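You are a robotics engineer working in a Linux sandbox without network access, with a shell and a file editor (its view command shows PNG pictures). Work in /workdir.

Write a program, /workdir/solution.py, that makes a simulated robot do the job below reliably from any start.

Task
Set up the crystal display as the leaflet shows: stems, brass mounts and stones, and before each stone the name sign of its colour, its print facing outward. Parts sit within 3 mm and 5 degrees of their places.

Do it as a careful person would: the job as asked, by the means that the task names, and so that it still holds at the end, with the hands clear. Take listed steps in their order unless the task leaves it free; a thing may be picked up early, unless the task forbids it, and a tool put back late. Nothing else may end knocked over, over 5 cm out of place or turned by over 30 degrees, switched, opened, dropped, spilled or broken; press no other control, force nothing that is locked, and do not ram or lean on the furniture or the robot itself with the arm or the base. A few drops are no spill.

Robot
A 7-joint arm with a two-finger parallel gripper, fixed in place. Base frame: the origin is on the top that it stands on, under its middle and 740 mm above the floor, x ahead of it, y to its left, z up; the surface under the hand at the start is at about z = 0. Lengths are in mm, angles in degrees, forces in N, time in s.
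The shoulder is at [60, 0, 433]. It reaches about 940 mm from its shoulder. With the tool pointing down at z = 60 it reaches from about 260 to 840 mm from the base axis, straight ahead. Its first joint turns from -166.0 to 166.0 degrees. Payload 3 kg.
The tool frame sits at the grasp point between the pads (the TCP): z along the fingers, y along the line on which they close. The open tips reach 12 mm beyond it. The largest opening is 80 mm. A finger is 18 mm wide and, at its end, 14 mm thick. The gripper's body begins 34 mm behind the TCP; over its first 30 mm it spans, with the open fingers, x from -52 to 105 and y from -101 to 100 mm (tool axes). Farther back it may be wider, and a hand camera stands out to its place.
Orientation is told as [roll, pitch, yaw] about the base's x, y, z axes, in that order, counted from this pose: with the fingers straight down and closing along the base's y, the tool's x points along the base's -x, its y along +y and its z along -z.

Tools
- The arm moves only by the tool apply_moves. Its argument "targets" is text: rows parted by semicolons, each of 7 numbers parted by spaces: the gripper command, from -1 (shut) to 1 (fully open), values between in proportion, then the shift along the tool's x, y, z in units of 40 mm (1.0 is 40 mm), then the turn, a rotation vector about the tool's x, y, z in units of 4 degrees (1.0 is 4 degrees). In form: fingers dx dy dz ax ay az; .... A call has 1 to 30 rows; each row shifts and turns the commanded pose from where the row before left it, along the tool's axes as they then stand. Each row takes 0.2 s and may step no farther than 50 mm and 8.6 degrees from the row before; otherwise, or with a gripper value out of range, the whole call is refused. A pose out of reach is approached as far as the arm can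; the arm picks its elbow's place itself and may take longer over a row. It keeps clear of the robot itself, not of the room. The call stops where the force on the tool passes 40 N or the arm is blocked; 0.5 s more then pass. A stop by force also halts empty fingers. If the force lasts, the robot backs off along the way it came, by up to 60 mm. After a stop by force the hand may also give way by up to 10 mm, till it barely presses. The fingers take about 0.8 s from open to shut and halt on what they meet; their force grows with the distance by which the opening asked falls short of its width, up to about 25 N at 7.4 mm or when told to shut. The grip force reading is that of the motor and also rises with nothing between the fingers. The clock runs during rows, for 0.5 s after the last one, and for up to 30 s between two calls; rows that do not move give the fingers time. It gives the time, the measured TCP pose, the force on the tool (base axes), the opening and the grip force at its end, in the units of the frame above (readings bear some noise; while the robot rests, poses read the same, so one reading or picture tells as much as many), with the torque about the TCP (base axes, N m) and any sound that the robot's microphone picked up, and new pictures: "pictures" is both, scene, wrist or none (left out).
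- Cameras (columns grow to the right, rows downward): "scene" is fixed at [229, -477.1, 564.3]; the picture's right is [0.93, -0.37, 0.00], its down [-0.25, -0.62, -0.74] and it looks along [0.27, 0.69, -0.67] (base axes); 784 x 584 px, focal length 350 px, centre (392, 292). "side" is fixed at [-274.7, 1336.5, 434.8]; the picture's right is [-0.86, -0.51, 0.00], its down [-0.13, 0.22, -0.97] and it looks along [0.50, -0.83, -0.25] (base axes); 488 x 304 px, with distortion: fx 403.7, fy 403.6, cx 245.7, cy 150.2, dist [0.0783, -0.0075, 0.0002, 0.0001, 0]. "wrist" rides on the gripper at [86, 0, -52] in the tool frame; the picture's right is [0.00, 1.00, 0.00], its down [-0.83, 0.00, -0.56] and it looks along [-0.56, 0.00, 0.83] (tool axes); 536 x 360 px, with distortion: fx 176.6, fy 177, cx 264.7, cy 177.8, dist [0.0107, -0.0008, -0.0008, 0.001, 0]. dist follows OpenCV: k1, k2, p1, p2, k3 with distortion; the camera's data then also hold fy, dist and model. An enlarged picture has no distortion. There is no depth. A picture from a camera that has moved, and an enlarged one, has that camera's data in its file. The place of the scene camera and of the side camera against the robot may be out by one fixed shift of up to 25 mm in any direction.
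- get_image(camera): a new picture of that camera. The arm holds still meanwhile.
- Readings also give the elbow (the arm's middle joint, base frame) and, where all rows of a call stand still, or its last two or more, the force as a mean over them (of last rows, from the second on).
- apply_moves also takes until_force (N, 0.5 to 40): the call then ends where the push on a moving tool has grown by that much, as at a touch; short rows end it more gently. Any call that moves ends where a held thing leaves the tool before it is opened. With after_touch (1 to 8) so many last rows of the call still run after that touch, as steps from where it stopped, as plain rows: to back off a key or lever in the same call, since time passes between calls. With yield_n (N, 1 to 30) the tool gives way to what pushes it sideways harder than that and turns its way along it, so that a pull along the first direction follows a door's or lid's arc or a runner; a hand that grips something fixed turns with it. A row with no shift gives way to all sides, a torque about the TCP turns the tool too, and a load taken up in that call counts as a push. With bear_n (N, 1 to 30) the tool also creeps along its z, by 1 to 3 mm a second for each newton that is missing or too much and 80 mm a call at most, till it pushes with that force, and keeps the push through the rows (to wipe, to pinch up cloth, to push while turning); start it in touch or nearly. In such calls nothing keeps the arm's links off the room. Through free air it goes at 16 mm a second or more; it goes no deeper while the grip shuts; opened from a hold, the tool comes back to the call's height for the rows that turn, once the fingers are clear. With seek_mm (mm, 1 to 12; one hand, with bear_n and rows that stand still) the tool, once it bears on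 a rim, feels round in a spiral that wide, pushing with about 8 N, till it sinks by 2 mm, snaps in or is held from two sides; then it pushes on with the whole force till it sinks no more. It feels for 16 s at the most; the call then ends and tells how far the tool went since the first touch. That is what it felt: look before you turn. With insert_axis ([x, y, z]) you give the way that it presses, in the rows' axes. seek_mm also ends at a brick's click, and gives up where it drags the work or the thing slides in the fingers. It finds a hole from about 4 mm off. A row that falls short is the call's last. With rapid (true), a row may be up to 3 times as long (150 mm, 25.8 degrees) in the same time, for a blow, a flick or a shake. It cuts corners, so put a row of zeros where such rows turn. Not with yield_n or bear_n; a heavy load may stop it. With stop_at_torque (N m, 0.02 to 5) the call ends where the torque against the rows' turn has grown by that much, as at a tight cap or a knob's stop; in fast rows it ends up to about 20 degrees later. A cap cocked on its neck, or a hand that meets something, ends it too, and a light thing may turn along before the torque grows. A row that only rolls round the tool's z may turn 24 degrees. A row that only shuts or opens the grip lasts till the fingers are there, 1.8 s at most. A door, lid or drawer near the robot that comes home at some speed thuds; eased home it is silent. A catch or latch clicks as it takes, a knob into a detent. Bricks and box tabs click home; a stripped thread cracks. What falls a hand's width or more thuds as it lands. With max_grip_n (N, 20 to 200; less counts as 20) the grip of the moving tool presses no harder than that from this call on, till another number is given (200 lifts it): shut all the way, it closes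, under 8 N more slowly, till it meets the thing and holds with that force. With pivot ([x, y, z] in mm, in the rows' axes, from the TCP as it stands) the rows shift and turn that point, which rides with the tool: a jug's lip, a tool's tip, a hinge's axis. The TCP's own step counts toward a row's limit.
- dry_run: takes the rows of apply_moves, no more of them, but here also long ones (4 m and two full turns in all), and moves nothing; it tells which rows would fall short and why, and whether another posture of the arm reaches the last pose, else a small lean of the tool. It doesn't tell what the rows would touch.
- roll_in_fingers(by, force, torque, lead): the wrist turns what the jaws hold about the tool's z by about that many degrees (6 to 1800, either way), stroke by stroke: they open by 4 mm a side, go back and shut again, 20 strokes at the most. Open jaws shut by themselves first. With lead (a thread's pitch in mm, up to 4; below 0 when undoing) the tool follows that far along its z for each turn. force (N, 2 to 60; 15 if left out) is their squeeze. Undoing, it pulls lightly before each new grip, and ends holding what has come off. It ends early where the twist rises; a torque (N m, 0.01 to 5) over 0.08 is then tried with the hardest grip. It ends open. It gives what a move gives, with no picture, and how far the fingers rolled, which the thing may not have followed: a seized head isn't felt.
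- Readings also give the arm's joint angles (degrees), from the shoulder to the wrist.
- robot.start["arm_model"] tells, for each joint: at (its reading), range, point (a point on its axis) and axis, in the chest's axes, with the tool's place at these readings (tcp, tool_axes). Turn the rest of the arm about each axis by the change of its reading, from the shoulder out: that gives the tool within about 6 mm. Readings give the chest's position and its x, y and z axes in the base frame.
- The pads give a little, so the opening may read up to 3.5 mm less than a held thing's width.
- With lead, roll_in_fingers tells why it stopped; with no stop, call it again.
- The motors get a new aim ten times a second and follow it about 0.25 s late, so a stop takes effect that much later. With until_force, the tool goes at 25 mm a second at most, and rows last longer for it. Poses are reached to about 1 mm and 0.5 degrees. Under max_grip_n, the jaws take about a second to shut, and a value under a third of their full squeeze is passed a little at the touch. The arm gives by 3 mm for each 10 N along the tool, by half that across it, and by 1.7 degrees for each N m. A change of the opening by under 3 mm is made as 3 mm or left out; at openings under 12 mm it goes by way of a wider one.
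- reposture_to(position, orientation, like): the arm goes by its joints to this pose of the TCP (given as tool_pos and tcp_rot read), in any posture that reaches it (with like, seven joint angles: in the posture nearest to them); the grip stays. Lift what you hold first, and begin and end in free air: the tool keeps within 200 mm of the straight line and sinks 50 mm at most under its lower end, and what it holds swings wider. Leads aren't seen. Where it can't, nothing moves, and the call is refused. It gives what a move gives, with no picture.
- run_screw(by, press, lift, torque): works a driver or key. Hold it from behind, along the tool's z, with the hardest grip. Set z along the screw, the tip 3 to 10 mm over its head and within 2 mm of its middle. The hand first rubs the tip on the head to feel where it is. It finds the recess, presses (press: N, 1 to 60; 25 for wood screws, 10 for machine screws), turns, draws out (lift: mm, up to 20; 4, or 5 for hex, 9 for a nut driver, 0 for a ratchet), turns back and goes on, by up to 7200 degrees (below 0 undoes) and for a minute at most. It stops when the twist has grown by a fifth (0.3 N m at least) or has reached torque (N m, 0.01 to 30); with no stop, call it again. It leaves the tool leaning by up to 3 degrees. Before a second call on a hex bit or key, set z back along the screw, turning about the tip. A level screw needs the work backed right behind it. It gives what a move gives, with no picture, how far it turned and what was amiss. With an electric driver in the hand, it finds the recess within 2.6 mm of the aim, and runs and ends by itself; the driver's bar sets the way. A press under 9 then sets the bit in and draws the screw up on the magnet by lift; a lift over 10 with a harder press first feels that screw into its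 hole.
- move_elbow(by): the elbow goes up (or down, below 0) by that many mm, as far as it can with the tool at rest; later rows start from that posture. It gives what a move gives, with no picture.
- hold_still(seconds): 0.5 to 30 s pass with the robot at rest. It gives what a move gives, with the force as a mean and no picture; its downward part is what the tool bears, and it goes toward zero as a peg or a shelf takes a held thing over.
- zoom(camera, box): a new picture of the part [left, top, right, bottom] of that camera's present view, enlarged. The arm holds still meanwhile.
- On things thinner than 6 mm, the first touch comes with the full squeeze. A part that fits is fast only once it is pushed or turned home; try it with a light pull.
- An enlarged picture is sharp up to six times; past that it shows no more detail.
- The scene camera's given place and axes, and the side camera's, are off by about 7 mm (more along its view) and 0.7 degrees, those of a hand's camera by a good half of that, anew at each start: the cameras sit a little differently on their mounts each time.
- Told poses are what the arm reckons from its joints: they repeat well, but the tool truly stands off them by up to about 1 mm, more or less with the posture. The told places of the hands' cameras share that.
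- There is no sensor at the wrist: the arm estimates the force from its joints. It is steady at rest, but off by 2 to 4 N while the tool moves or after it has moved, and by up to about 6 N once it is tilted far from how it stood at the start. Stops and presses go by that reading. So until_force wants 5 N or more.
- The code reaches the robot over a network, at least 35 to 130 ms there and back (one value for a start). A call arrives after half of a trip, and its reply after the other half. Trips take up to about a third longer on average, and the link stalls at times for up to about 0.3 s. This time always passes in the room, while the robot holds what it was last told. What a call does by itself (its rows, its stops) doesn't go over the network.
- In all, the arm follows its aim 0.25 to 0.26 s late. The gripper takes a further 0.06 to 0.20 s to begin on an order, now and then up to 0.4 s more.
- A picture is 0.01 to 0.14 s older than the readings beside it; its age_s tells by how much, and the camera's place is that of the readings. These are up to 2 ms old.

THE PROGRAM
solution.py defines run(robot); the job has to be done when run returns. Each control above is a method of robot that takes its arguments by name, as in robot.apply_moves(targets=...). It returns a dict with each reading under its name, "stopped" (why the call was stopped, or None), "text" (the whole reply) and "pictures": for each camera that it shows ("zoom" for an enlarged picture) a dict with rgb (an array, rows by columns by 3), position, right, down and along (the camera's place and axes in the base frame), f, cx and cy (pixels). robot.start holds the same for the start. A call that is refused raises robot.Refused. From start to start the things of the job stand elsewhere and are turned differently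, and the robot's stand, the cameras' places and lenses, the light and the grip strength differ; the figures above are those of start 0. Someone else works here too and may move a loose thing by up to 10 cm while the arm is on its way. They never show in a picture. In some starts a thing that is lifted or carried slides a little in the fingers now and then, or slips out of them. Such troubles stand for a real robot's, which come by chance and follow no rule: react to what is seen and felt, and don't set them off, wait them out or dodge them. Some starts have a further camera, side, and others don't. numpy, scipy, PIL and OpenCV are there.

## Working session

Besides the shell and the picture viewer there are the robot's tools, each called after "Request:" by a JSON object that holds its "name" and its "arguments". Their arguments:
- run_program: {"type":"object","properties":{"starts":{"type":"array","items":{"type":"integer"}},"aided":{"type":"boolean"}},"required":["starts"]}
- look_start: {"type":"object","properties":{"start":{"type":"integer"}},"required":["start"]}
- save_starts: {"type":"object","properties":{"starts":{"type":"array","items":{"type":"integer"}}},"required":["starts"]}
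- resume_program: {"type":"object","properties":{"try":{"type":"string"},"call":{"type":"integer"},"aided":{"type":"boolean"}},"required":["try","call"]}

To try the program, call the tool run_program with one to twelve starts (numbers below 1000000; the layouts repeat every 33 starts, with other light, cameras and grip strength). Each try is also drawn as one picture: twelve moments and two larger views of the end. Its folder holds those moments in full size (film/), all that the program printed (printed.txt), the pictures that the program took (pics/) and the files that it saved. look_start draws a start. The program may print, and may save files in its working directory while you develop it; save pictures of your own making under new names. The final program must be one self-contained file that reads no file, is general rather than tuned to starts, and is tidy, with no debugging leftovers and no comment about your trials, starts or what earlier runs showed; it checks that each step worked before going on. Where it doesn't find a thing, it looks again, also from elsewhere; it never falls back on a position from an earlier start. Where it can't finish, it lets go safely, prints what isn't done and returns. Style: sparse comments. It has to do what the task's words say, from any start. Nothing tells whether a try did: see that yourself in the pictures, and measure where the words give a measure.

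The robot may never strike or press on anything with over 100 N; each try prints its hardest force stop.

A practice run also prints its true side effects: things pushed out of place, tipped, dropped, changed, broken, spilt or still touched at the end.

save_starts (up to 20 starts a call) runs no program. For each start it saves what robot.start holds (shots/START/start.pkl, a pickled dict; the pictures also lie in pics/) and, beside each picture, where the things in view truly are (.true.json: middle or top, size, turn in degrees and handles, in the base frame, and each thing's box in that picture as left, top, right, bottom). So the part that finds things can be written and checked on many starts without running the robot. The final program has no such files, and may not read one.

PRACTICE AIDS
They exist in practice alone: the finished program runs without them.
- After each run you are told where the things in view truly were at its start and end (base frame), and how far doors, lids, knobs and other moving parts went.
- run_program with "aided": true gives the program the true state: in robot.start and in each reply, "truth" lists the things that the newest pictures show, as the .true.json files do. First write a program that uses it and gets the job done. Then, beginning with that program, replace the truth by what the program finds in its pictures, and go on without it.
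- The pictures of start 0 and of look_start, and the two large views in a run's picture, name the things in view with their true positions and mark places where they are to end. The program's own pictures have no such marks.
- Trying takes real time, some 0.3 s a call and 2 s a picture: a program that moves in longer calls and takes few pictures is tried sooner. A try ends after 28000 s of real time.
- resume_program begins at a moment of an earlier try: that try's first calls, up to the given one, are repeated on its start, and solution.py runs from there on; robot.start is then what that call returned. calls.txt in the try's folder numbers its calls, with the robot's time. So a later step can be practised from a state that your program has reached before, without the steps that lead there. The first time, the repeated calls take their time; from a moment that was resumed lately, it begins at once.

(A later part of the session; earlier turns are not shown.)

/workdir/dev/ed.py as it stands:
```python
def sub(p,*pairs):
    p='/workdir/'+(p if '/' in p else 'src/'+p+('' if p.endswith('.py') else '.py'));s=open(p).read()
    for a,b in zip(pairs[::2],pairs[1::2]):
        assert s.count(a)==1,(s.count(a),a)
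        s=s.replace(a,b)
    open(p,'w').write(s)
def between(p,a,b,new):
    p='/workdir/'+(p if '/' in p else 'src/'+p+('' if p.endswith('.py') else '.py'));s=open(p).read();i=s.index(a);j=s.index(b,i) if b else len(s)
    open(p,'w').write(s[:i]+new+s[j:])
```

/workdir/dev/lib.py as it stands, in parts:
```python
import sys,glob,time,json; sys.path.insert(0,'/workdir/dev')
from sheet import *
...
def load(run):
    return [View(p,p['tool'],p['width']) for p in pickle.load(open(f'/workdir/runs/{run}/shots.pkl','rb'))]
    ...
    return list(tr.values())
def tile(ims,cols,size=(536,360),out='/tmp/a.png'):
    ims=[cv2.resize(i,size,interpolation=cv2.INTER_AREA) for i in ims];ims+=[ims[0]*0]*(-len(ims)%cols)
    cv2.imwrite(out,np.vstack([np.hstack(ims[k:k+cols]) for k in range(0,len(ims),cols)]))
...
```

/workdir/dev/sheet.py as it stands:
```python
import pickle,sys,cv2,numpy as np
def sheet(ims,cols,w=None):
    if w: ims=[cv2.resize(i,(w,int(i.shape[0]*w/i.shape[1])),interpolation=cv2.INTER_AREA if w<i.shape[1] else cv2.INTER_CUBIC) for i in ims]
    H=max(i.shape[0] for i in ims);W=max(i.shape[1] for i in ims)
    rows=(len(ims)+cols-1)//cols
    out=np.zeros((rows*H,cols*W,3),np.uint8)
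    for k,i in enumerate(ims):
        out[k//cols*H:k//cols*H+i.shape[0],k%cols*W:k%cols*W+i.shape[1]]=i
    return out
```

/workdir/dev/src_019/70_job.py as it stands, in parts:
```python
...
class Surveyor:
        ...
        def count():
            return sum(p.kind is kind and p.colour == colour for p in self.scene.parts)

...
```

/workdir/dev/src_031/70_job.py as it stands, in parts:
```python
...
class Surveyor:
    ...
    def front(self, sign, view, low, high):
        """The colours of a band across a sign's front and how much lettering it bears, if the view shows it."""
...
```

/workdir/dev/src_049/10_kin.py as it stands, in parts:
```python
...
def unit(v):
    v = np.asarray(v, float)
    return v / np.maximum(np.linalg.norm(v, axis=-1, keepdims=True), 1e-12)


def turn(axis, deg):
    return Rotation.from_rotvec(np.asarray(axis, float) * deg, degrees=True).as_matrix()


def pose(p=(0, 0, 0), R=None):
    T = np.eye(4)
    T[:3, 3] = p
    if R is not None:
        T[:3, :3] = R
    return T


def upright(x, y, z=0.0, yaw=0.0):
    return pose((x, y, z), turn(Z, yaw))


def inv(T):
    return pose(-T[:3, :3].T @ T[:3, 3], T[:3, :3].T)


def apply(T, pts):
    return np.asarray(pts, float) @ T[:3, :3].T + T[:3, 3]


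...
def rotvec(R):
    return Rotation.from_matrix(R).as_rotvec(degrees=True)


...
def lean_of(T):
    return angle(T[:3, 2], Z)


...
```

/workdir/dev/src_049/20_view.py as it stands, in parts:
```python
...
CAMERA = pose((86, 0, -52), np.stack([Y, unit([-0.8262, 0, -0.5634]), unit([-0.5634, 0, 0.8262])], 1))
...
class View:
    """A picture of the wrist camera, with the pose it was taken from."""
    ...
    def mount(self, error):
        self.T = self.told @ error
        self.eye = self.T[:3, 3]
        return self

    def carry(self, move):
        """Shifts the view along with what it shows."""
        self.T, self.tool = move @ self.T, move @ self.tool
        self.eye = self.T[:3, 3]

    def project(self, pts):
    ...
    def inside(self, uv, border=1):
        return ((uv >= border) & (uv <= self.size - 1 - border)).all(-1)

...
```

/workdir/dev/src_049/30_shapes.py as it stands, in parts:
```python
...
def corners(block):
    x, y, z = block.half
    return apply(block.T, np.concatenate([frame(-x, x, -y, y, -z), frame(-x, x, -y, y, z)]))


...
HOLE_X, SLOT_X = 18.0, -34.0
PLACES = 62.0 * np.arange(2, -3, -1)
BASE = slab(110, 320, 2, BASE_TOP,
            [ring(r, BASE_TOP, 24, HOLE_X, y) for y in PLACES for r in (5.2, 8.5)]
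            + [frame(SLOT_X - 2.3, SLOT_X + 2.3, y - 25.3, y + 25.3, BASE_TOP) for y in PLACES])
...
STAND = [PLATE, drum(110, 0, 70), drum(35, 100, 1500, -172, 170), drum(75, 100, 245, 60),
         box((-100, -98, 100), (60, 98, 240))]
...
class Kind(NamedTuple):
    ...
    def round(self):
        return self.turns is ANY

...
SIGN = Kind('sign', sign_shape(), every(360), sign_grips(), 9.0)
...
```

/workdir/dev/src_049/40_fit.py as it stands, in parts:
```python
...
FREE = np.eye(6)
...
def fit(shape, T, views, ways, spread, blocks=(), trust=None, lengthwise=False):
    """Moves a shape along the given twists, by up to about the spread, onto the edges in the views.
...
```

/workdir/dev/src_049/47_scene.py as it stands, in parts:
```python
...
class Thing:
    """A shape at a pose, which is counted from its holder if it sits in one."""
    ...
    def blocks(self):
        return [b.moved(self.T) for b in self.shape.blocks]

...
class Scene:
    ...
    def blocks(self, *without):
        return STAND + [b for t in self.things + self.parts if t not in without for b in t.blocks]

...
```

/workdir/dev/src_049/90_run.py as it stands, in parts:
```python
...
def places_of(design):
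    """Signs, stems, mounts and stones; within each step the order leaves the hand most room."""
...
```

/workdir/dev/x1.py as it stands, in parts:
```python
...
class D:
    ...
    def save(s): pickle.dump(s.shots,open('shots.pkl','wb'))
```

Request:
{"name": "run_program", "arguments": {"starts": [20,21,22,23,24,25]}}

```text
start 20: the program ran to its end; ended at 1121 s after 744 calls; force stops 0; side effects: none; picture: runs/049_start20/film.png
truly, at the start (base frame, mm): short brass stem middle [347.0, 269.0, 42.0], turned -43.0 degrees; brass mount middle [262.0, -98.0, 13.0], turned -159.0 degrees; purple amethyst stone middle [675.0, -266.0, 33.0], turned -132.0 degrees; purple name sign middle [588.0, -122.0, 28.0], turned -60.0 degrees; medium brass stem middle [274.0, 337.0, 57.0], turned -43.0 degrees; brass mount middle [119.0, 312.0, 13.0], turned -62.0 degrees; pink rose quartz stone middle [346.0, -163.0, 22.0], turned 56.0 degrees; pink name sign middle [657.0, -83.0, 28.0], turned -60.0 degrees; long brass stem middle [237.0, 371.0, 72.0], turned -43.0 degrees; brass mount middle [234.0, 257.0, 13.0], turned -59.0 degrees; green malachite stone middle [777.0, -119.0, 29.0], turned 89.0 degrees; green name sign middle [518.0, -162.0, 28.0], turned -60.0 degrees; medium brass stem middle [384.0, 235.0, 57.0], turned -43.0 degrees; brass mount middle [288.0, 464.0, 13.0], turned -99.0 degrees; blue lapis stone middle [743.0, 1.0, 35.0], turned -24.0 degrees; blue name sign middle [622.0, -102.0, 28.0], turned -60.0 degrees
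truly, at the end (base frame, mm): short brass stem middle [461.0, -40.0, 44.0], turned -135.0 degrees; brass mount middle [330.0, 92.0, 104.0], turned -100.0 degrees; purple amethyst stone middle [285.0, 136.0, 114.0], turned -165.0 degrees; purple name sign middle [249.0, 99.0, 40.0], turned -45.0 degrees; medium brass stem middle [329.0, 92.0, 59.0], turned -120.0 degrees; brass mount middle [417.0, 4.0, 105.0], turned -107.0 degrees; pink rose quartz stone middle [330.0, 92.0, 133.0], turned 117.0 degrees; pink name sign middle [293.0, 55.0, 40.0], turned -45.0 degrees; long brass stem middle [374.0, 48.0, 74.0], turned -105.0 degrees; brass mount middle [286.0, 136.0, 74.0], turned -91.0 degrees; green malachite stone middle [373.0, 47.0, 170.0], turned -105.0 degrees; green name sign middle [336.0, 12.0, 40.0], turned -45.0 degrees; medium brass stem middle [417.0, 4.0, 59.0], turned -60.0 degrees; brass mount middle [374.0, 48.0, 134.0], turned -158.0 degrees; blue lapis stone middle [417.0, 3.0, 147.0], turned -45.0 degrees; blue name sign middle [381.0, -33.0, 40.0], turned -45.0 degrees

start 21: the program ran to its end; ended at 1219 s after 766 calls; force stops 0; side effects: none; picture: runs/049_start21/film.png
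truly, at the start (base frame, mm): short brass stem middle [263.0, 291.0, 42.0], turned -53.0 degrees; brass mount middle [110.0, 309.0, 13.0], turned 104.0 degrees; purple amethyst stone middle [652.0, -242.0, 33.0], turned 16.0 degrees; purple name sign middle [574.0, -107.0, 28.0], turned -44.0 degrees; medium brass stem middle [204.0, 372.0, 57.0], turned -53.0 degrees; brass mount middle [250.0, -99.0, 13.0], turned -33.0 degrees; pink rose quartz stone middle [382.0, -274.0, 22.0], turned -166.0 degrees; pink name sign middle [629.0, -49.0, 28.0], turned -44.0 degrees; long brass stem middle [174.0, 412.0, 72.0], turned -53.0 degrees; brass mount middle [22.0, 238.0, 13.0], turned 94.0 degrees; green malachite stone middle [319.0, -236.0, 29.0], turned 123.0 degrees; green name sign middle [518.0, -164.0, 28.0], turned -44.0 degrees; medium brass stem middle [293.0, 251.0, 57.0], turned -53.0 degrees; brass mount middle [448.0, 138.0, 13.0], turned 58.0 degrees; blue lapis stone middle [543.0, -367.0, 35.0], turned 16.0 degrees; blue name sign middle [601.0, -78.0, 28.0], turned -44.0 degrees
truly, at the end (base frame, mm): short brass stem middle [461.0, -39.0, 44.0], turned -150.0 degrees; brass mount middle [330.0, 92.0, 104.0], turned 105.0 degrees; purple amethyst stone middle [286.0, 136.0, 114.0], turned 75.0 degrees; purple name sign middle [249.0, 99.0, 40.0], turned -45.0 degrees; medium brass stem middle [330.0, 91.0, 59.0], turned -44.0 degrees; brass mount middle [461.0, -40.0, 75.0], turned -18.0 degrees; pink rose quartz stone middle [330.0, 92.0, 133.0], turned -109.0 degrees; pink name sign middle [292.0, 55.0, 40.0], turned -45.0 degrees; long brass stem middle [373.0, 48.0, 74.0], turned -120.0 degrees; brass mount middle [374.0, 48.0, 134.0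], turned 4.0 degrees; green malachite stone middle [375.0, 47.0, 170.0], turned 169.0 degrees; green name sign middle [336.0, 11.0, 40.0], turned -45.0 degrees; medium brass stem middle [417.0, 4.0, 59.0], turned -106.0 degrees; brass mount middle [287.0, 136.0, 74.0], turned 88.0 degrees; blue lapis stone middle [418.0, 3.0, 146.0], turned 45.0 degrees; blue name sign middle [380.0, -32.0, 40.0], turned -45.0 degrees
Trouble: the pink stone is not where it was

start 22: the program ran to its end; ended at 1120 s after 775 calls; force stops 0; side effects: none; picture: runs/049_start22/film.png
truly, at the start (base frame, mm): short brass stem middle [326.0, 236.0, 42.0], turned -44.0 degrees; brass mount middle [458.0, 331.0, 13.0], turned 58.0 degrees; purple amethyst stone middle [763.0, -193.0, 33.0], turned -92.0 degrees; purple name sign middle [643.0, -163.0, 28.0], turned -43.0 degrees; medium brass stem middle [254.0, 305.0, 57.0], turned -44.0 degrees; brass mount middle [158.0, 274.0, 13.0], turned -171.0 degrees; pink rose quartz stone middle [402.0, -200.0, 22.0], turned 62.0 degrees; pink name sign middle [697.0, -104.0, 28.0], turned -43.0 degrees; long brass stem middle [218.0, 340.0, 72.0], turned -44.0 degrees; brass mount middle [192.0, 155.0, 13.0], turned -53.0 degrees; green malachite stone middle [542.0, 2.0, 29.0], turned -16.0 degrees; green name sign middle [589.0, -221.0, 28.0], turned -43.0 degrees; medium brass stem middle [362.0, 201.0, 57.0], turned -44.0 degrees; brass mount middle [500.0, 81.0, 13.0], turned -81.0 degrees; blue lapis stone middle [716.0, -319.0, 35.0], turned -48.0 degrees; blue name sign middle [670.0, -133.0, 28.0], turned -43.0 degrees
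truly, at the end (base frame, mm): short brass stem middle [532.0, -111.0, 44.0], turned -135.0 degrees; brass mount middle [488.0, -66.0, 105.0], turned 14.0 degrees; purple amethyst stone middle [357.0, 66.0, 114.0], turned 135.0 degrees; purple name sign middle [319.0, 28.0, 40.0], turned -45.0 degrees; medium brass stem middle [400.0, 21.0, 59.0], turned -120.0 degrees; brass mount middle [444.0, -23.0, 134.0], turned 114.0 degrees; pink rose quartz stone middle [402.0, 21.0, 133.0], turned 139.0 degrees; pink name sign middle [363.0, -16.0, 40.0], turned -45.0 degrees; long brass stem middle [444.0, -22.0, 74.0], turned -119.0 degrees; brass mount middle [400.0, 21.0, 104.0], turned -84.0 degrees; green malachite stone middle [446.0, -23.0, 170.0], turned 4.0 degrees; green name sign middle [408.0, -60.0, 40.0], turned -45.0 degrees; medium brass stem middle [488.0, -66.0, 59.0], turned -60.0 degrees; brass mount middle [532.0, -110.0, 75.0], turned -82.0 degrees; blue lapis stone middle [488.0, -68.0, 147.0], turned -45.0 degrees; blue name sign middle [451.0, -103.0, 40.0], turned -45.0 degrees
Trouble: the green stone is not where it was

start 23: the program ran to its end; ended at 1089 s after 747 calls; force stops 0; side effects: none; picture: runs/049_start23/film.png
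truly, at the start (base frame, mm): short brass stem middle [336.0, 173.0, 42.0], turned -45.0 degrees; brass mount middle [273.0, 70.0, 13.0], turned 47.0 degrees; purple amethyst stone middle [508.0, -321.0, 33.0], turned -5.0 degrees; purple name sign middle [639.0, -233.0, 28.0], turned -43.0 degrees; medium brass stem middle [265.0, 244.0, 57.0], turned -45.0 degrees; brass mount middle [327.0, -223.0, 13.0], turned 165.0 degrees; pink rose quartz stone middle [836.0, -214.0, 22.0], turned -98.0 degrees; pink name sign middle [693.0, -175.0, 28.0], turned -43.0 degrees; long brass stem middle [230.0, 279.0, 72.0], turned -45.0 degrees; brass mount middle [174.0, 330.0, 13.0], turned 108.0 degrees; green malachite stone middle [779.0, -84.0, 29.0], turned -113.0 degrees; green name sign middle [585.0, -292.0, 28.0], turned -43.0 degrees; medium brass stem middle [371.0, 138.0, 57.0], turned -45.0 degrees; brass mount middle [436.0, 85.0, 13.0], turned -86.0 degrees; blue lapis stone middle [413.0, -364.0, 35.0], turned -169.0 degrees; blue name sign middle [666.0, -204.0, 28.0], turned -43.0 degrees
truly, at the end (base frame, mm): short brass stem middle [532.0, -181.0, 44.0], turned -63.0 degrees; brass mount middle [356.0, -6.0, 74.0], turned 46.0 degrees; purple amethyst stone middle [355.0, -5.0, 114.0], turned 15.0 degrees; purple name sign middle [319.0, -42.0, 40.0], turned -45.0 degrees; medium brass stem middle [400.0, -50.0, 59.0], turned 0.0 degrees; brass mount middle [532.0, -181.0, 75.0], turned 179.0 degrees; pink rose quartz stone middle [401.0, -49.0, 133.0], turned 66.0 degrees; pink name sign middle [363.0, -86.0, 40.0], turned -45.0 degrees; long brass stem middle [444.0, -93.0, 74.0], turned -120.0 degrees; brass mount middle [444.0, -93.0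, 134.0], turned 19.0 degrees; green malachite stone middle [443.0, -92.0, 170.0], turned -127.0 degrees; green name sign middle [407.0, -130.0, 40.0], turned -45.0 degrees; medium brass stem middle [488.0, -137.0, 59.0], turned -60.0 degrees; brass mount middle [400.0, -49.0, 104.0], turned -102.0 degrees; blue lapis stone middle [489.0, -138.0, 147.0], turned 135.0 degrees; blue name sign middle [451.0, -174.0, 40.0], turned -45.0 degrees

start 24: the program ran to its end; ended at 1383 s after 915 calls; force stops 0; side effects: none; picture: runs/049_start24/film.png
truly, at the start (base frame, mm): short brass stem middle [663.0, 95.0, 42.0], turned -135.0 degrees; brass mount middle [783.0, 57.0, 13.0], turned -139.0 degrees; purple amethyst stone middle [183.0, -316.0, 33.0], turned -174.0 degrees; purple name sign middle [244.0, -205.0, 28.0], turned -138.0 degrees; medium brass stem middle [734.0, 166.0, 57.0], turned -135.0 degrees; brass mount middle [442.0, 277.0, 13.0], turned -105.0 degrees; pink rose quartz stone middle [436.0, -114.0, 22.0], turned -156.0 degrees; pink name sign middle [298.0, -265.0, 28.0], turned -138.0 degrees; long brass stem middle [769.0, 201.0, 72.0], turned -135.0 degrees; brass mount middle [626.0, 297.0, 13.0], turned 94.0 degrees; green malachite stone middle [391.0, -178.0, 29.0], turned -17.0 degrees; green name sign middle [191.0, -146.0, 28.0], turned -138.0 degrees; medium brass stem middle [628.0, 60.0, 57.0], turned -135.0 degrees; brass mount middle [763.0, -13.0, 13.0], turned 152.0 degrees; blue lapis stone middle [442.0, -443.0, 35.0], turned -149.0 degrees; blue name sign middle [271.0, -235.0, 28.0], turned -138.0 degrees
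truly, at the end (base frame, mm): short brass stem middle [314.0, -108.0, 44.0], turned -44.0 degrees; brass mount middle [358.0, -64.0, 105.0], turned 115.0 degrees; purple amethyst stone middle [489.0, 67.0, 114.0], turned -74.0 degrees; purple name sign middle [453.0, 105.0, 40.0], turned -135.0 degrees; medium brass stem middle [445.0, 24.0, 59.0], turned -150.0 degrees; brass mount middle [314.0, -108.0, 75.0], turned 166.0 degrees; pink rose quartz stone middle [446.0, 23.0, 133.0], turned -171.0 degrees; pink name sign middle [409.0, 60.0, 40.0], turned -135.0 degrees; long brass stem middle [402.0, -19.0, 74.0], turned -15.0 degrees; brass mount middle [402.0, -20.0, 134.0], turned 109.0 degrees; green malachite stone middle [403.0, -20.0, 170.0], turned -32.0 degrees; green name sign middle [365.0, 17.0, 40.0], turned -135.0 degrees; medium brass stem middle [358.0, -64.0, 59.0], turned -135.0 degrees; brass mount middle [446.0, 24.0, 104.0], turned 62.0 degrees; blue lapis stone middle [359.0, -65.0, 147.0], turned 44.0 degrees; blue name sign middle [321.0, -27.0, 40.0], turned -136.0 degrees

start 25: the program ran to its end; ended at 1131 s after 779 calls; force stops 0; side effects: none; picture: runs/049_start25/film.png
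truly, at the start (base frame, mm): short brass stem middle [311.0, 273.0, 42.0], turned -45.0 degrees; brass mount middle [500.0, 71.0, 13.0], turned 165.0 degrees; purple amethyst stone middle [356.0, -266.0, 33.0], turned -158.0 degrees; purple name sign middle [634.0, -130.0, 28.0], turned -48.0 degrees; medium brass stem middle [240.0, 344.0, 57.0], turned -45.0 degrees; brass mount middle [344.0, 377.0, 13.0], turned -10.0 degrees; pink rose quartz stone middle [356.0, -127.0, 22.0], turned -95.0 degrees; pink name sign middle [693.0, -77.0, 28.0], turned -48.0 degrees; long brass stem middle [205.0, 379.0, 72.0], turned -45.0 degrees; brass mount middle [75.0, 262.0, 13.0], turned 143.0 degrees; green malachite stone middle [661.0, -314.0, 29.0], turned -179.0 degrees; green name sign middle [574.0, -183.0, 28.0], turned -48.0 degrees; medium brass stem middle [346.0, 238.0, 57.0], turned -45.0 degrees; brass mount middle [385.0, 188.0, 13.0], turned 35.0 degrees; blue lapis stone middle [780.0, -245.0, 35.0], turned 140.0 degrees; blue name sign middle [664.0, -103.0, 28.0], turned -48.0 degrees
truly, at the end (base frame, mm): short brass stem middle [497.0, -75.0, 44.0], turned -135.0 degrees; brass mount middle [496.0, -75.0, 75.0], turned 151.0 degrees; purple amethyst stone middle [322.0, 101.0, 114.0], turned -165.0 degrees; purple name sign middle [285.0, 63.0, 40.0], turned -45.0 degrees; medium brass stem middle [364.0, 56.0, 59.0], turned -120.0 degrees; brass mount middle [364.0, 56.0, 104.0], turned -97.0 degrees; pink rose quartz stone middle [365.0, 56.0, 133.0], turned -126.0 degrees; pink name sign middle [328.0, 20.0, 40.0], turned -45.0 degrees; long brass stem middle [409.0, 12.0, 74.0], turned -120.0 degrees; brass mount middle [452.0, -31.0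, 105.0], turned 52.0 degrees; green malachite stone middle [409.0, 12.0, 170.0], turned -149.0 degrees; green name sign middle [372.0, -24.0, 40.0], turned -45.0 degrees; medium brass stem middle [453.0, -31.0, 59.0], turned -75.0 degrees; brass mount middle [321.0, 100.0, 74.0], turned 36.0 degrees; blue lapis stone middle [452.0, -32.0, 147.0], turned 135.0 degrees; blue name sign middle [416.0, -68.0, 40.0], turned -45.0 degrees
Trouble: the mount is not where it was
```

```bash
cd /workdir; ls runs/049_start20 runs/049_start20/film; ls runs/049_start20/pics | tail -4; ls runs/049_start20/pics | wc -l; python - <<'EOF'
from PIL import Image
import glob
for f in sorted(glob.glob('/workdir/runs/049_start20/film/*'))[-3:]+['/workdir/runs/049_start20/film.png']: print(f,Image.open(f).size)
EOF
```

```text
runs/049_start20:
calls.txt
film
film.png
pics
printed.txt
solution.py

runs/049_start20/film:
00_0s.png
01_43s.png
02_93s.png
03_133s.png
04_187s.png
05_264s.png
06_370s.png
07_513s.png
08_705s.png
09_827s.png
10_968s.png
11_1121s.png
794_zoom.json
794_zoom.png
797_zoom.json
797_zoom.png
364
/workdir/runs/049_start20/film/09_827s.png (640, 400)
/workdir/runs/049_start20/film/10_968s.png (640, 400)
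/workdir/runs/049_start20/film/11_1121s.png (640, 400)
/workdir/runs/049_start20/film.png (1280, 1000)
```

View /workdir/runs/049_start22/film.png

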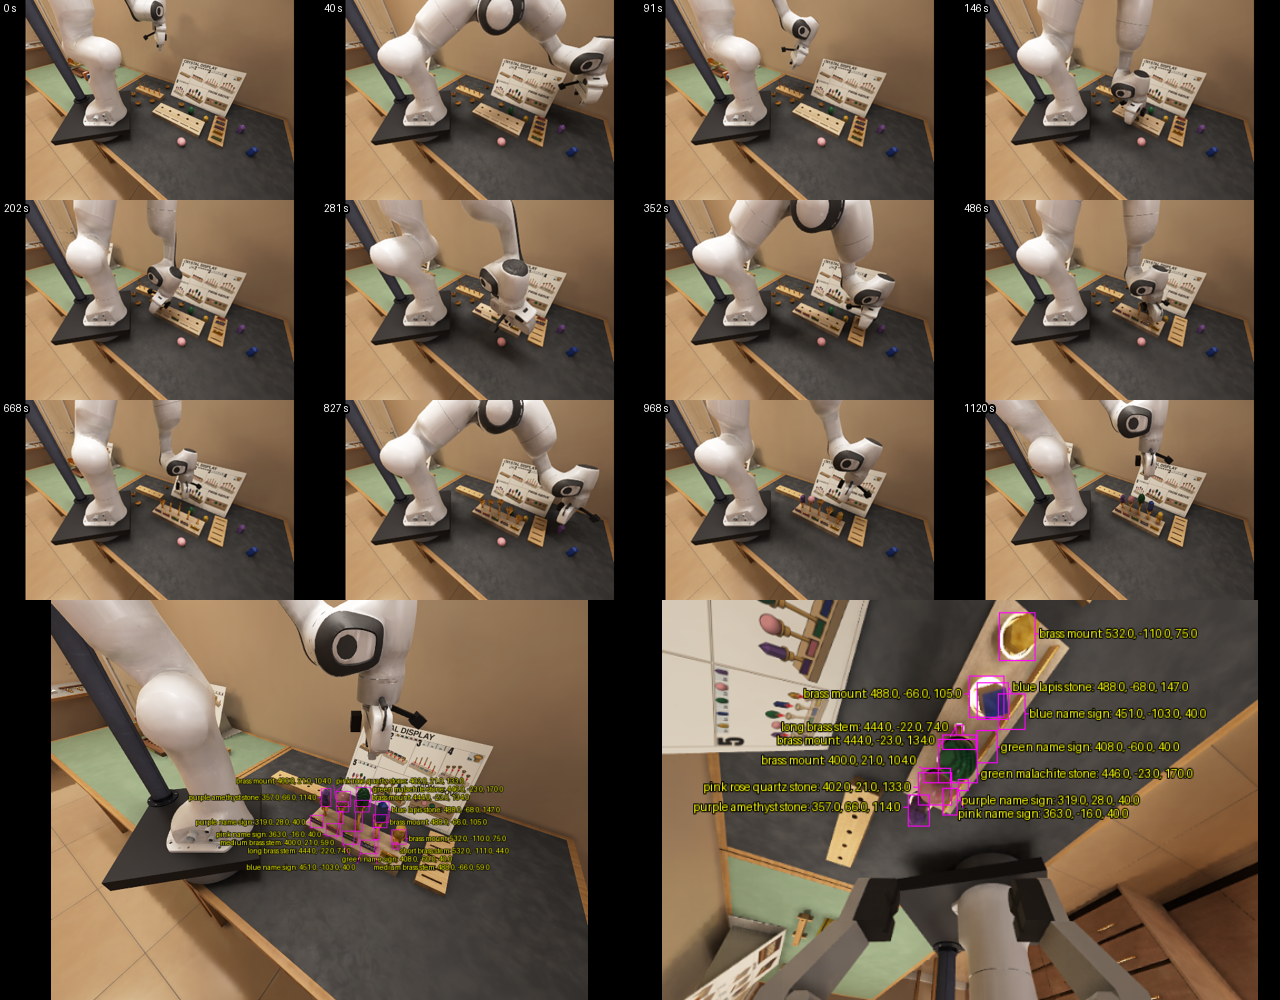

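```bash
cd /workdir && cat runs/049_start20/pics/797_zoom.json | head -c 600; echo; tail -25 runs/049_start22/calls.txt | cut -c1-90; sed -n 1,45p src/20_view.py; grep -n -A12 '^def fit(' src/40_fit.py
```

```text
{"position": [324.4, 315.6, 214.0], "right": [1.0, 0.0001, -0.0015], "down": [0.0014, -0.4321, 0.9019], "along": [-0.0006, -0.9019, -0.4321], "f": 407.9, "cx": 324.8, "cy": 255.5, "age_s": 0.103}
751 1086.2 s zoom
752 1089.6 s reposture_to
753 1089.6 s zoom
754 1092.8 s reposture_to
755 1092.9 s zoom
756 1095.0 s reposture_to
757 1096.4 s reposture_to
758 1096.4 s zoom
759 1098.8 s apply_moves
760 1100.3 s reposture_to
761 1100.3 s get_image
762 1100.8 s zoom
763 1102.6 s apply_moves
764 1102.6 s zoom
765 1106.4 s apply_moves
766 1107.2 s apply_moves
767 1108.7 s apply_moves
768 1109.9 s apply_moves
769 1111.2 s apply_moves
770 1112.8 s apply_moves
771 1114.3 s apply_moves
772 1115.5 s apply_moves
773 1116.4 s apply_moves
774 1116.4 s zoom
775 1120.2 s apply_moves


# ---------------------------------------------------------------- pictures

CAMERA = pose((86, 0, -52), np.stack([Y, unit([-0.8262, 0, -0.5634]), unit([-0.5634, 0, 0.8262])], 1))


class Block(NamedTuple):
    """A box, or a cylinder about its z, by its pose and half sizes."""
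    T: np.ndarray
    half: np.ndarray
    round: bool = False

    def moved(self, T):
        return self._replace(T=T @ self.T)

    def grown(self, by):
        return self._replace(half=self.half + by)

    def distance(self, pts):
        c = abs((pts - self.T[:3, 3]) @ self.T[:3, :3])
        if self.round:
            out = np.stack([np.hypot(c[..., 0], c[..., 1]), c[..., 2]], -1) - self.half[1:]
        else:
            out = c - self.half
        return np.sqrt((np.maximum(out, 0) ** 2).sum(-1)) + np.minimum(out.max(-1), 0)

    def entry(self, eye, pts):
        """At which fraction of the way from eye to each point the block begins, if it is on that line."""
        o = (eye - self.T[:3, 3]) @ self.T[:3, :3]
        d = (pts - eye) @ self.T[:3, :3]
        d = np.where(abs(d) < 1e-9, 1e-9, d)
        a, b = (-self.half - o) / d, (self.half - o) / d
        near, far = np.minimum(a, b).max(-1), np.maximum(a, b).min(-1)
        if self.round:
            dd = (d[..., :2] ** 2).sum(-1)
            mid = -(d[..., :2] @ o[:2]) / dd
            span = np.sqrt(np.maximum(mid ** 2 - (o[:2] @ o[:2] - self.half[0] ** 2) / dd, 0))
            near, far = np.maximum(near, mid - span), np.minimum(far, mid + span)
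        return np.where((near < far) & (far > 0), near, np.inf)

    def hides(self, eye, pts):
        return self.entry(eye, pts) < 1


86:def fit(shape, T, views, ways, spread, blocks=(), trust=None, lengthwise=False):
87-    """Moves a shape along the given twists, by up to about the spread, onto the edges in the views.
88-
89-    With lengthwise, the few edges that tell where it is along its own axis count as much as the rest."""
90-    ways, spread = np.array(ways, float), np.array(spread, float)
91-    stiff = 1 / np.array(spread if trust is None else trust, float) ** 2
92-    rng, total = np.random.default_rng(0), np.zeros(len(spread))
93-    for scale in (1, 0.3, 0.1):
94-        edges = edges_in(shape, T, views, blocks, lengthwise)
95-        if not edges or max(abs(e.jacobian @ ways.T * spread * scale).max() for e in edges) < 2.5:
96-            break
97-        step = search(edges, ways, spread * scale, rng)
98-        T, total = T @ twist(step @ ways), total + step
```

```bash
cd /workdir && cat > dev/final.py <<'EOF'
# final.py RUN : offsets from the pasted truth (dev/ends.txt) and picture fits incl. yellow parts; montage -> /tmp/a.png
import sys,json,glob,re; sys.path.insert(0,'/workdir/dev')
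from lib import *
from PIL import Image
np.set_printoptions(suppress=True,precision=1,linewidth=200)
tiles=[]
for line in open('/workdir/dev/ends.txt'):
    name,yaw,rest=line.split(None,2)
    if not name.startswith(sys.argv[1]): continue
    signs,stems,stones=[np.array(re.findall(r'-?\d+',s),float).reshape(-1,2) for s in rest.split('|')]
    def res(p):
        T=upright(p[0],p[1],0,p[2]);a=apply(T,np.c_[np.full(4,SLOT_X),PLACES[:4],np.zeros(4)])[:,:2]-signs
        h=apply(T,np.c_[np.full(5,HOLE_X),PLACES,np.zeros(5)])[:,:2]
        return np.r_[a.ravel(),np.ravel([min(h-s,key=np.linalg.norm) for s in stems])]
    p=optimize.least_squares(res,[*(signs[2]+34*turn(Z,float(yaw)+90)[:2,0]),float(yaw)+90]).x;B=upright(p[0],p[1],0,p[2])
    off=np.linalg.norm(apply(B,np.c_[np.full(4,HOLE_X),PLACES[:4],np.zeros(4)])[:,:2]-stones,axis=1)
    d='/workdir/runs/'+name;calls=[l.split() for l in open(d+'/calls.txt') if l[0].isdigit()]
    kinds=''.join({'zoom':'z','get_image':'g','reposture_to':'r'}.get(c[3],'m') for c in calls)
    m=list(re.finditer(r'(r+z){6,}',kinds))[-1];files=sorted(glob.glob(d+'/pics/*.json'),key=lambda f:int(f.split('/')[-1].split('_')[0]))
    after=len(re.findall('[zg]',kinds[m.end():]));n=m.group().count('z');use=files[len(files)-after-n:len(files)-after]
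    base=Thing(BASE,B);parts=[];places=places_of([('purple',60),('pink',90),('green',120),('blue',90),('yellow',60)])
    for q in places: q.part=Thing(q.kind.shape,q.seat,q.kind,q.colour,q.below.part if q.below else base);parts.append(q.part)
    views=[]
    for f in use:
        pic=json.load(open(f));pic['rgb']=np.array(Image.open(f[:-4]+'png').convert('RGB'))
        C=pose(pic['position'],np.stack([pic[k] for k in('right','down','along')],1));v=View(pic,C@inv(CAMERA),60).mount(np.eye(4))
        bl=STAND+[b for t in parts for b in t.blocks];T=B
        for sp in((8,8,6,1,1,1),(2,2,2,1,1,1)): g=fit(BASE,T,[v],FREE,sp,bl);T=g.T
        v.carry(B@inv(T))
        if g.score>0.5: views.append(v)
    out=[]
    for t in parts:
        if t.kind.name in('sign','stone'):
            vs=[v for v in views if v.inside(v.project(t.points)).all()]
            g=fit(t.shape,t.home,vs,FREE[:5],(2,2,2,4,6),STAND+[b for u in parts+[base] if u is not t for b in u.blocks])
            t.T=g.T;out.append((t.kind.name,t.colour,np.linalg.norm(t.offset),lean_of(g.T),g.score));t.local=t.seat
    S=[o for o in out if o[0]=='sign'];y=[o for o in out if o[1]=='yellow']
    print(name,'truth: signs/stems <=%.1f stones'%np.linalg.norm(res(p).reshape(-1,2),axis=1).max(),off,'| pics(%d, +%d later): sign lean'%(len(views),after),np.array([o[3] for o in S]),'yellow',' '.join('%s %.1fmm %.1fdeg s%.2f'%(o[0],*o[2:]) for o in y))
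    ys=parts[2];front=sorted(views,key=lambda v:-(unit(ys.middle-v.eye)@B[:3,0])-2*v.inside(v.project(ys.points)).all())[0]
    tiles.append(cv2.putText(cv2.resize(np.uint8(front.rgb),(480,322)),name[4:],(5,20),0,.7,(255,255,0),2))
while len(tiles)%3: tiles.append(0*tiles[0])
Image.fromarray(np.vstack([np.hstack(tiles[k:k+3]) for k in range(0,len(tiles),3)])).save('/tmp/a.png')
EOF
cat > dev/ends.txt <<'EOF'
049_start20 -45 249 99 293 55 336 12 381 -33 | 461 -40 329 92 374 48 417 4 | 285 136 330 92 373 47 417 3
049_start21 -45 249 99 292 55 336 11 380 -32 | 461 -39 330 91 373 48 417 4 | 286 136 330 92 375 47 418 3
049_start22 -45 319 28 363 -16 408 -60 451 -103 | 532 -111 400 21 444 -22 488 -66 | 357 66 402 21 446 -23 488 -68
049_start23 -45 319 -42 363 -86 407 -130 451 -174 | 532 -181 400 -50 444 -93 488 -137 | 355 -5 401 -49 443 -92 489 -138
049_start24 -135 453 105 409 60 365 17 321 -27 | 314 -108 445 24 402 -19 358 -64 | 489 67 446 23 403 -20 359 -65
049_start25 -45 285 63 328 20 372 -24 416 -68 | 497 -75 364 56 409 12 453 -31 | 322 101 365 56 409 12 452 -32
EOF
cd dev && python final.py 049 2>&1 | tail -12
```

```text
049_start20 truth: signs/stems <=1.0 stones [0.8 0.4 1.1 1.1] | pics(6, +0 later): sign lean [0.3 1.2 5.6 1.5 0.7] yellow sign 1.3mm 5.6deg s0.74 stone 1.0mm 0.4deg s0.79
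049_start21 truth: signs/stems <=1.1 stones [0.7 0.8 2.1 1.6] | pics(6, +0 later): sign lean [0.6 0.7 5.1 1.5 0.7] yellow sign 0.7mm 5.1deg s0.76 stone 0.8mm 0.7deg s0.75
049_start22 truth: signs/stems <=0.9 stones [1.6 2.  2.1 1.6] | pics(6, +4 later): sign lean [0.4 1.  5.  2.1 0.3] yellow sign 0.5mm 5.0deg s0.69 stone 1.0mm 0.8deg s0.70
049_start23 truth: signs/stems <=0.6 stones [1.3 1.1 1.5 1.6] | pics(6, +4 later): sign lean [0.3 1.  4.4 1.6 0.2] yellow sign 1.2mm 4.4deg s0.73 stone 0.6mm 0.5deg s0.80
049_start24 truth: signs/stems <=0.9 stones [1.  1.1 1.2 1.6] | pics(6, +0 later): sign lean [0.6 2.8 0.4 4.9 1. ] yellow sign 0.8mm 0.4deg s0.66 stone 0.8mm 0.6deg s0.62
049_start25 truth: signs/stems <=0.9 stones [1.4 0.3 0.6 1.1] | pics(6, +4 later): sign lean [0.4 1.3 5.9 4.7 0.9] yellow sign 1.1mm 5.9deg s0.76 stone 0.8mm 0.2deg s0.75
```

```bash
cd /workdir/dev && sed -e 's/^    S=\[o for o in out.*/    exec(open("\/tmp\/dbg.py").read());continue/' -e '/^while len(tiles)/,$d' final.py > /tmp/f2.py && cat > /tmp/dbg.py <<'EOF'
t=parts[2];bl=STAND+[b for u in parts+[base] if u is not t for b in u.blocks]
vs=[v for v in views if v.inside(v.project(t.points)).all()]
print(name,'views',[(inv(B)[:3,:3]@unit(t.middle-v.eye)).round(2).tolist() for v in vs])
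for label,w,sp,tr in(('free5',FREE[:5],(2,2,2,4,6),None),('prog',FREE[[0,1,2,4]],(.67,1.2,.6,8),(.3,.5,.2,4)),('level',FREE[:3],(2,2,1),(.6,.6,.2))):
    g=fit(t.shape,t.home,vs,w,sp,bl,tr);rel=inv(t.home)@g.T
    print('  ',label,'foot',rel[:3,3],'top',apply(rel,34*Z)-34*Z,'rot',rotvec(rel[:3,:3]),'score %.2f'%g.score)
if name.endswith('25'):
    ims=[]
    for v in vs:
        uv=v.project(t.points);lo=np.maximum(uv.min(0).astype(int)-15,0);hi=uv.max(0).astype(int)+15;s=450/max(hi-lo)
        raw=cv2.resize(np.uint8(v.rgb)[lo[1]:hi[1],lo[0]:hi[0]],None,fx=s,fy=s,interpolation=cv2.INTER_CUBIC);im=raw.copy()
        for c in v.project(apply(t.home,corners(t.shape.blocks[0]))): cv2.circle(im,tuple(np.int32((c-lo+.5)*s)),2,(0,255,255),-1)
        pad=np.zeros((450,450,3),np.uint8);pad[:im.shape[0],:im.shape[1]]=im[:450,:450];ims.append(pad)
    Image.fromarray(np.hstack(ims)).save('/tmp/a.png')
EOF
python /tmp/f2.py 049 2>&1 | tail -26
```

```text
049_start20 views [[0.65, 0.07, -0.75], [-0.74, 0.07, -0.67], [-0.47, -0.79, -0.4]]
   free5 foot [-2.9 -0.   0.2] top [ 0.4 -0.   0.1] rot [-0.   5.6 -0. ] score 0.74
   prog foot [-0.   0.1  0.1] top [0.4 0.1 0.1] rot [ 0.   0.8 -0. ] score 0.66
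   level foot [0.3 0.1 0.1] top [0.3 0.1 0.1] rot [0. 0. 0.] score 0.66
049_start21 views [[0.65, 0.05, -0.76], [-0.73, 0.07, -0.68], [-0.47, -0.79, -0.4]]
   free5 foot [-2.2  0.  -0.2] top [ 0.8 -0.2 -0.3] rot [ 0.4  5.1 -0. ] score 0.76
   prog foot [-0. -0.  0.] top [ 0.6 -0.   0. ] rot [-0.   1.1 -0. ] score 0.72
   level foot [ 0.4 -0.   0.1] top [ 0.4 -0.   0.1] rot [0. 0. 0.] score 0.73
049_start22 views [[0.62, -0.32, -0.71], [0.48, 0.43, -0.77], [0.37, -0.26, -0.89]]
   free5 foot [-2.  -0.1 -0.9] top [ 0.9 -0.1 -1. ] rot [0. 5. 0.] score 0.69
   prog foot [-0.2 -0.  -0.1] top [ 0.3 -0.  -0.1] rot [-0.   0.8  0. ] score 0.61
   level foot [ 0.2 -0.   0. ] top [ 0.2 -0.   0. ] rot [0. 0. 0.] score 0.60
049_start23 views [[0.61, -0.31, -0.72], [0.47, 0.42, -0.78], [0.38, -0.25, -0.89]]
   free5 foot [-2.4 -0.3 -0.2] top [ 0.2 -0.3 -0.3] rot [-0.   4.4  0. ] score 0.73
   prog foot [-0.2 -0.3  0. ] top [-0.1 -0.3  0. ] rot [-0.   0.2 -0. ] score 0.65
   level foot [-0.1 -0.3  0.1] top [-0.1 -0.3  0.1] rot [0. 0. 0.] score 0.65
049_start24 views [[-0.74, 0.06, -0.67], [0.55, -0.73, -0.4], [-0.56, -0.43, -0.71]]
   free5 foot [-0.3  0.8 -0.1] top [-0.2  0.7 -0.1] rot [ 0.3  0.3 -0. ] score 0.66
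   prog foot [ 0.   0.4 -0. ] top [-0.1  0.4 -0. ] rot [ 0.  -0.2  0. ] score 0.65
   level foot [-0.   0.5 -0. ] top [-0.   0.5 -0. ] rot [0. 0. 0.] score 0.65
049_start25 views [[0.66, 0.08, -0.74], [-0.6, 0.39, -0.7]]
   free5 foot [-2.8 -0.1  0.4] top [ 0.6 -0.   0.3] rot [-0.1  5.9  0. ] score 0.76
   prog foot [0.  0.  0.2] top [0.7 0.  0.2] rot [-0.   1.1  0. ] score 0.68
   level foot [ 0.6 -0.   0.2] top [ 0.6 -0.   0.2] rot [0. 0. 0.] score 0.70
```

View /tmp/a.png

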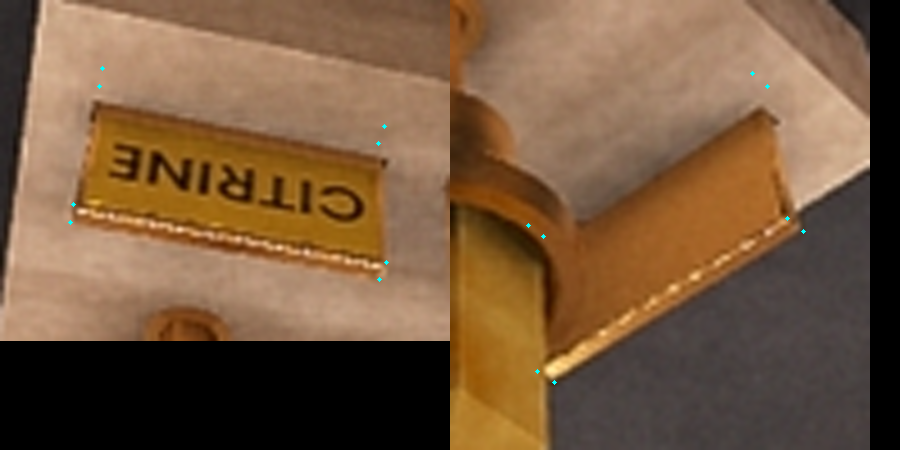

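```bash
cd /workdir/dev && python - <<'EOF'
import sys; sys.path.insert(0,'/workdir/dev')
from ed import *
sub('dev/final.py',"g=fit(t.shape,t.home,vs,FREE[:5],(2,2,2,4,6),STAND+[b for u in parts+[base] if u is not t for b in u.blocks])","g=fit(t.shape,t.home,vs,FREE[:5],(.6,2,1,4,8) if t.kind is SIGN else (2,2,2,4,6),STAND+[b for u in parts+[base] if u is not t for b in u.blocks],(.3,1,.5,3,5) if t.kind is SIGN else None)")
EOF
python final.py 049 | sed 's/truth.*| //'
```

```text
049_start20 pics(6, +0 later): sign lean [0.2 0.4 0.5 0.7 0.2] yellow sign 0.1mm 0.5deg s0.67 stone 1.0mm 0.4deg s0.79
049_start21 pics(6, +0 later): sign lean [0.2 0.3 1.  0.4 0.4] yellow sign 0.3mm 1.0deg s0.73 stone 0.8mm 0.7deg s0.75
049_start22 pics(6, +4 later): sign lean [0.3 0.3 0.9 0.4 0.4] yellow sign 0.1mm 0.9deg s0.61 stone 1.0mm 0.8deg s0.70
049_start23 pics(6, +4 later): sign lean [0.5 0.8 0.2 0.5 0.4] yellow sign 0.4mm 0.2deg s0.65 stone 0.6mm 0.5deg s0.80
049_start24 pics(6, +0 later): sign lean [0.3 0.5 0.3 0.4 0.1] yellow sign 0.6mm 0.3deg s0.66 stone 0.8mm 0.6deg s0.62
049_start25 pics(6, +4 later): sign lean [0.2 0.6 1.  0.8 0.5] yellow sign 0.3mm 1.0deg s0.70 stone 0.8mm 0.2deg s0.75
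```

View /tmp/a.png

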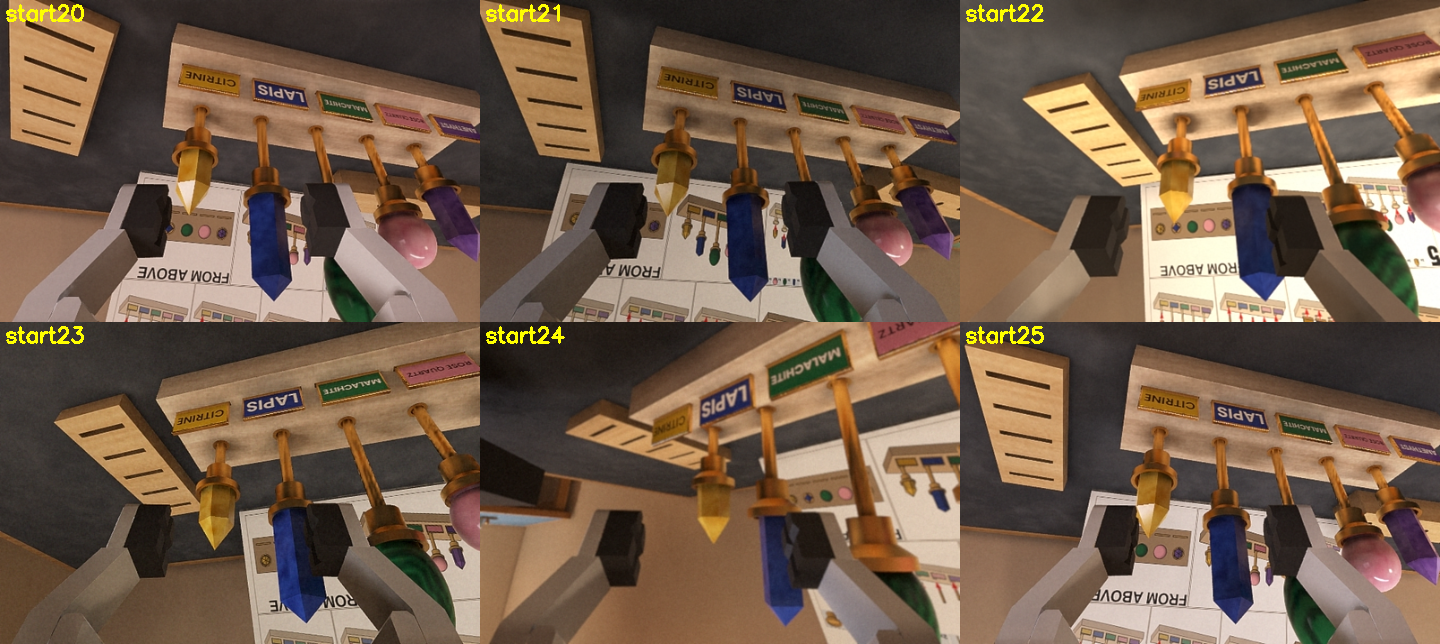

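```bash
cd /workdir && cmp solution.py dev/clean_049.py && echo same
```

```text
same
```

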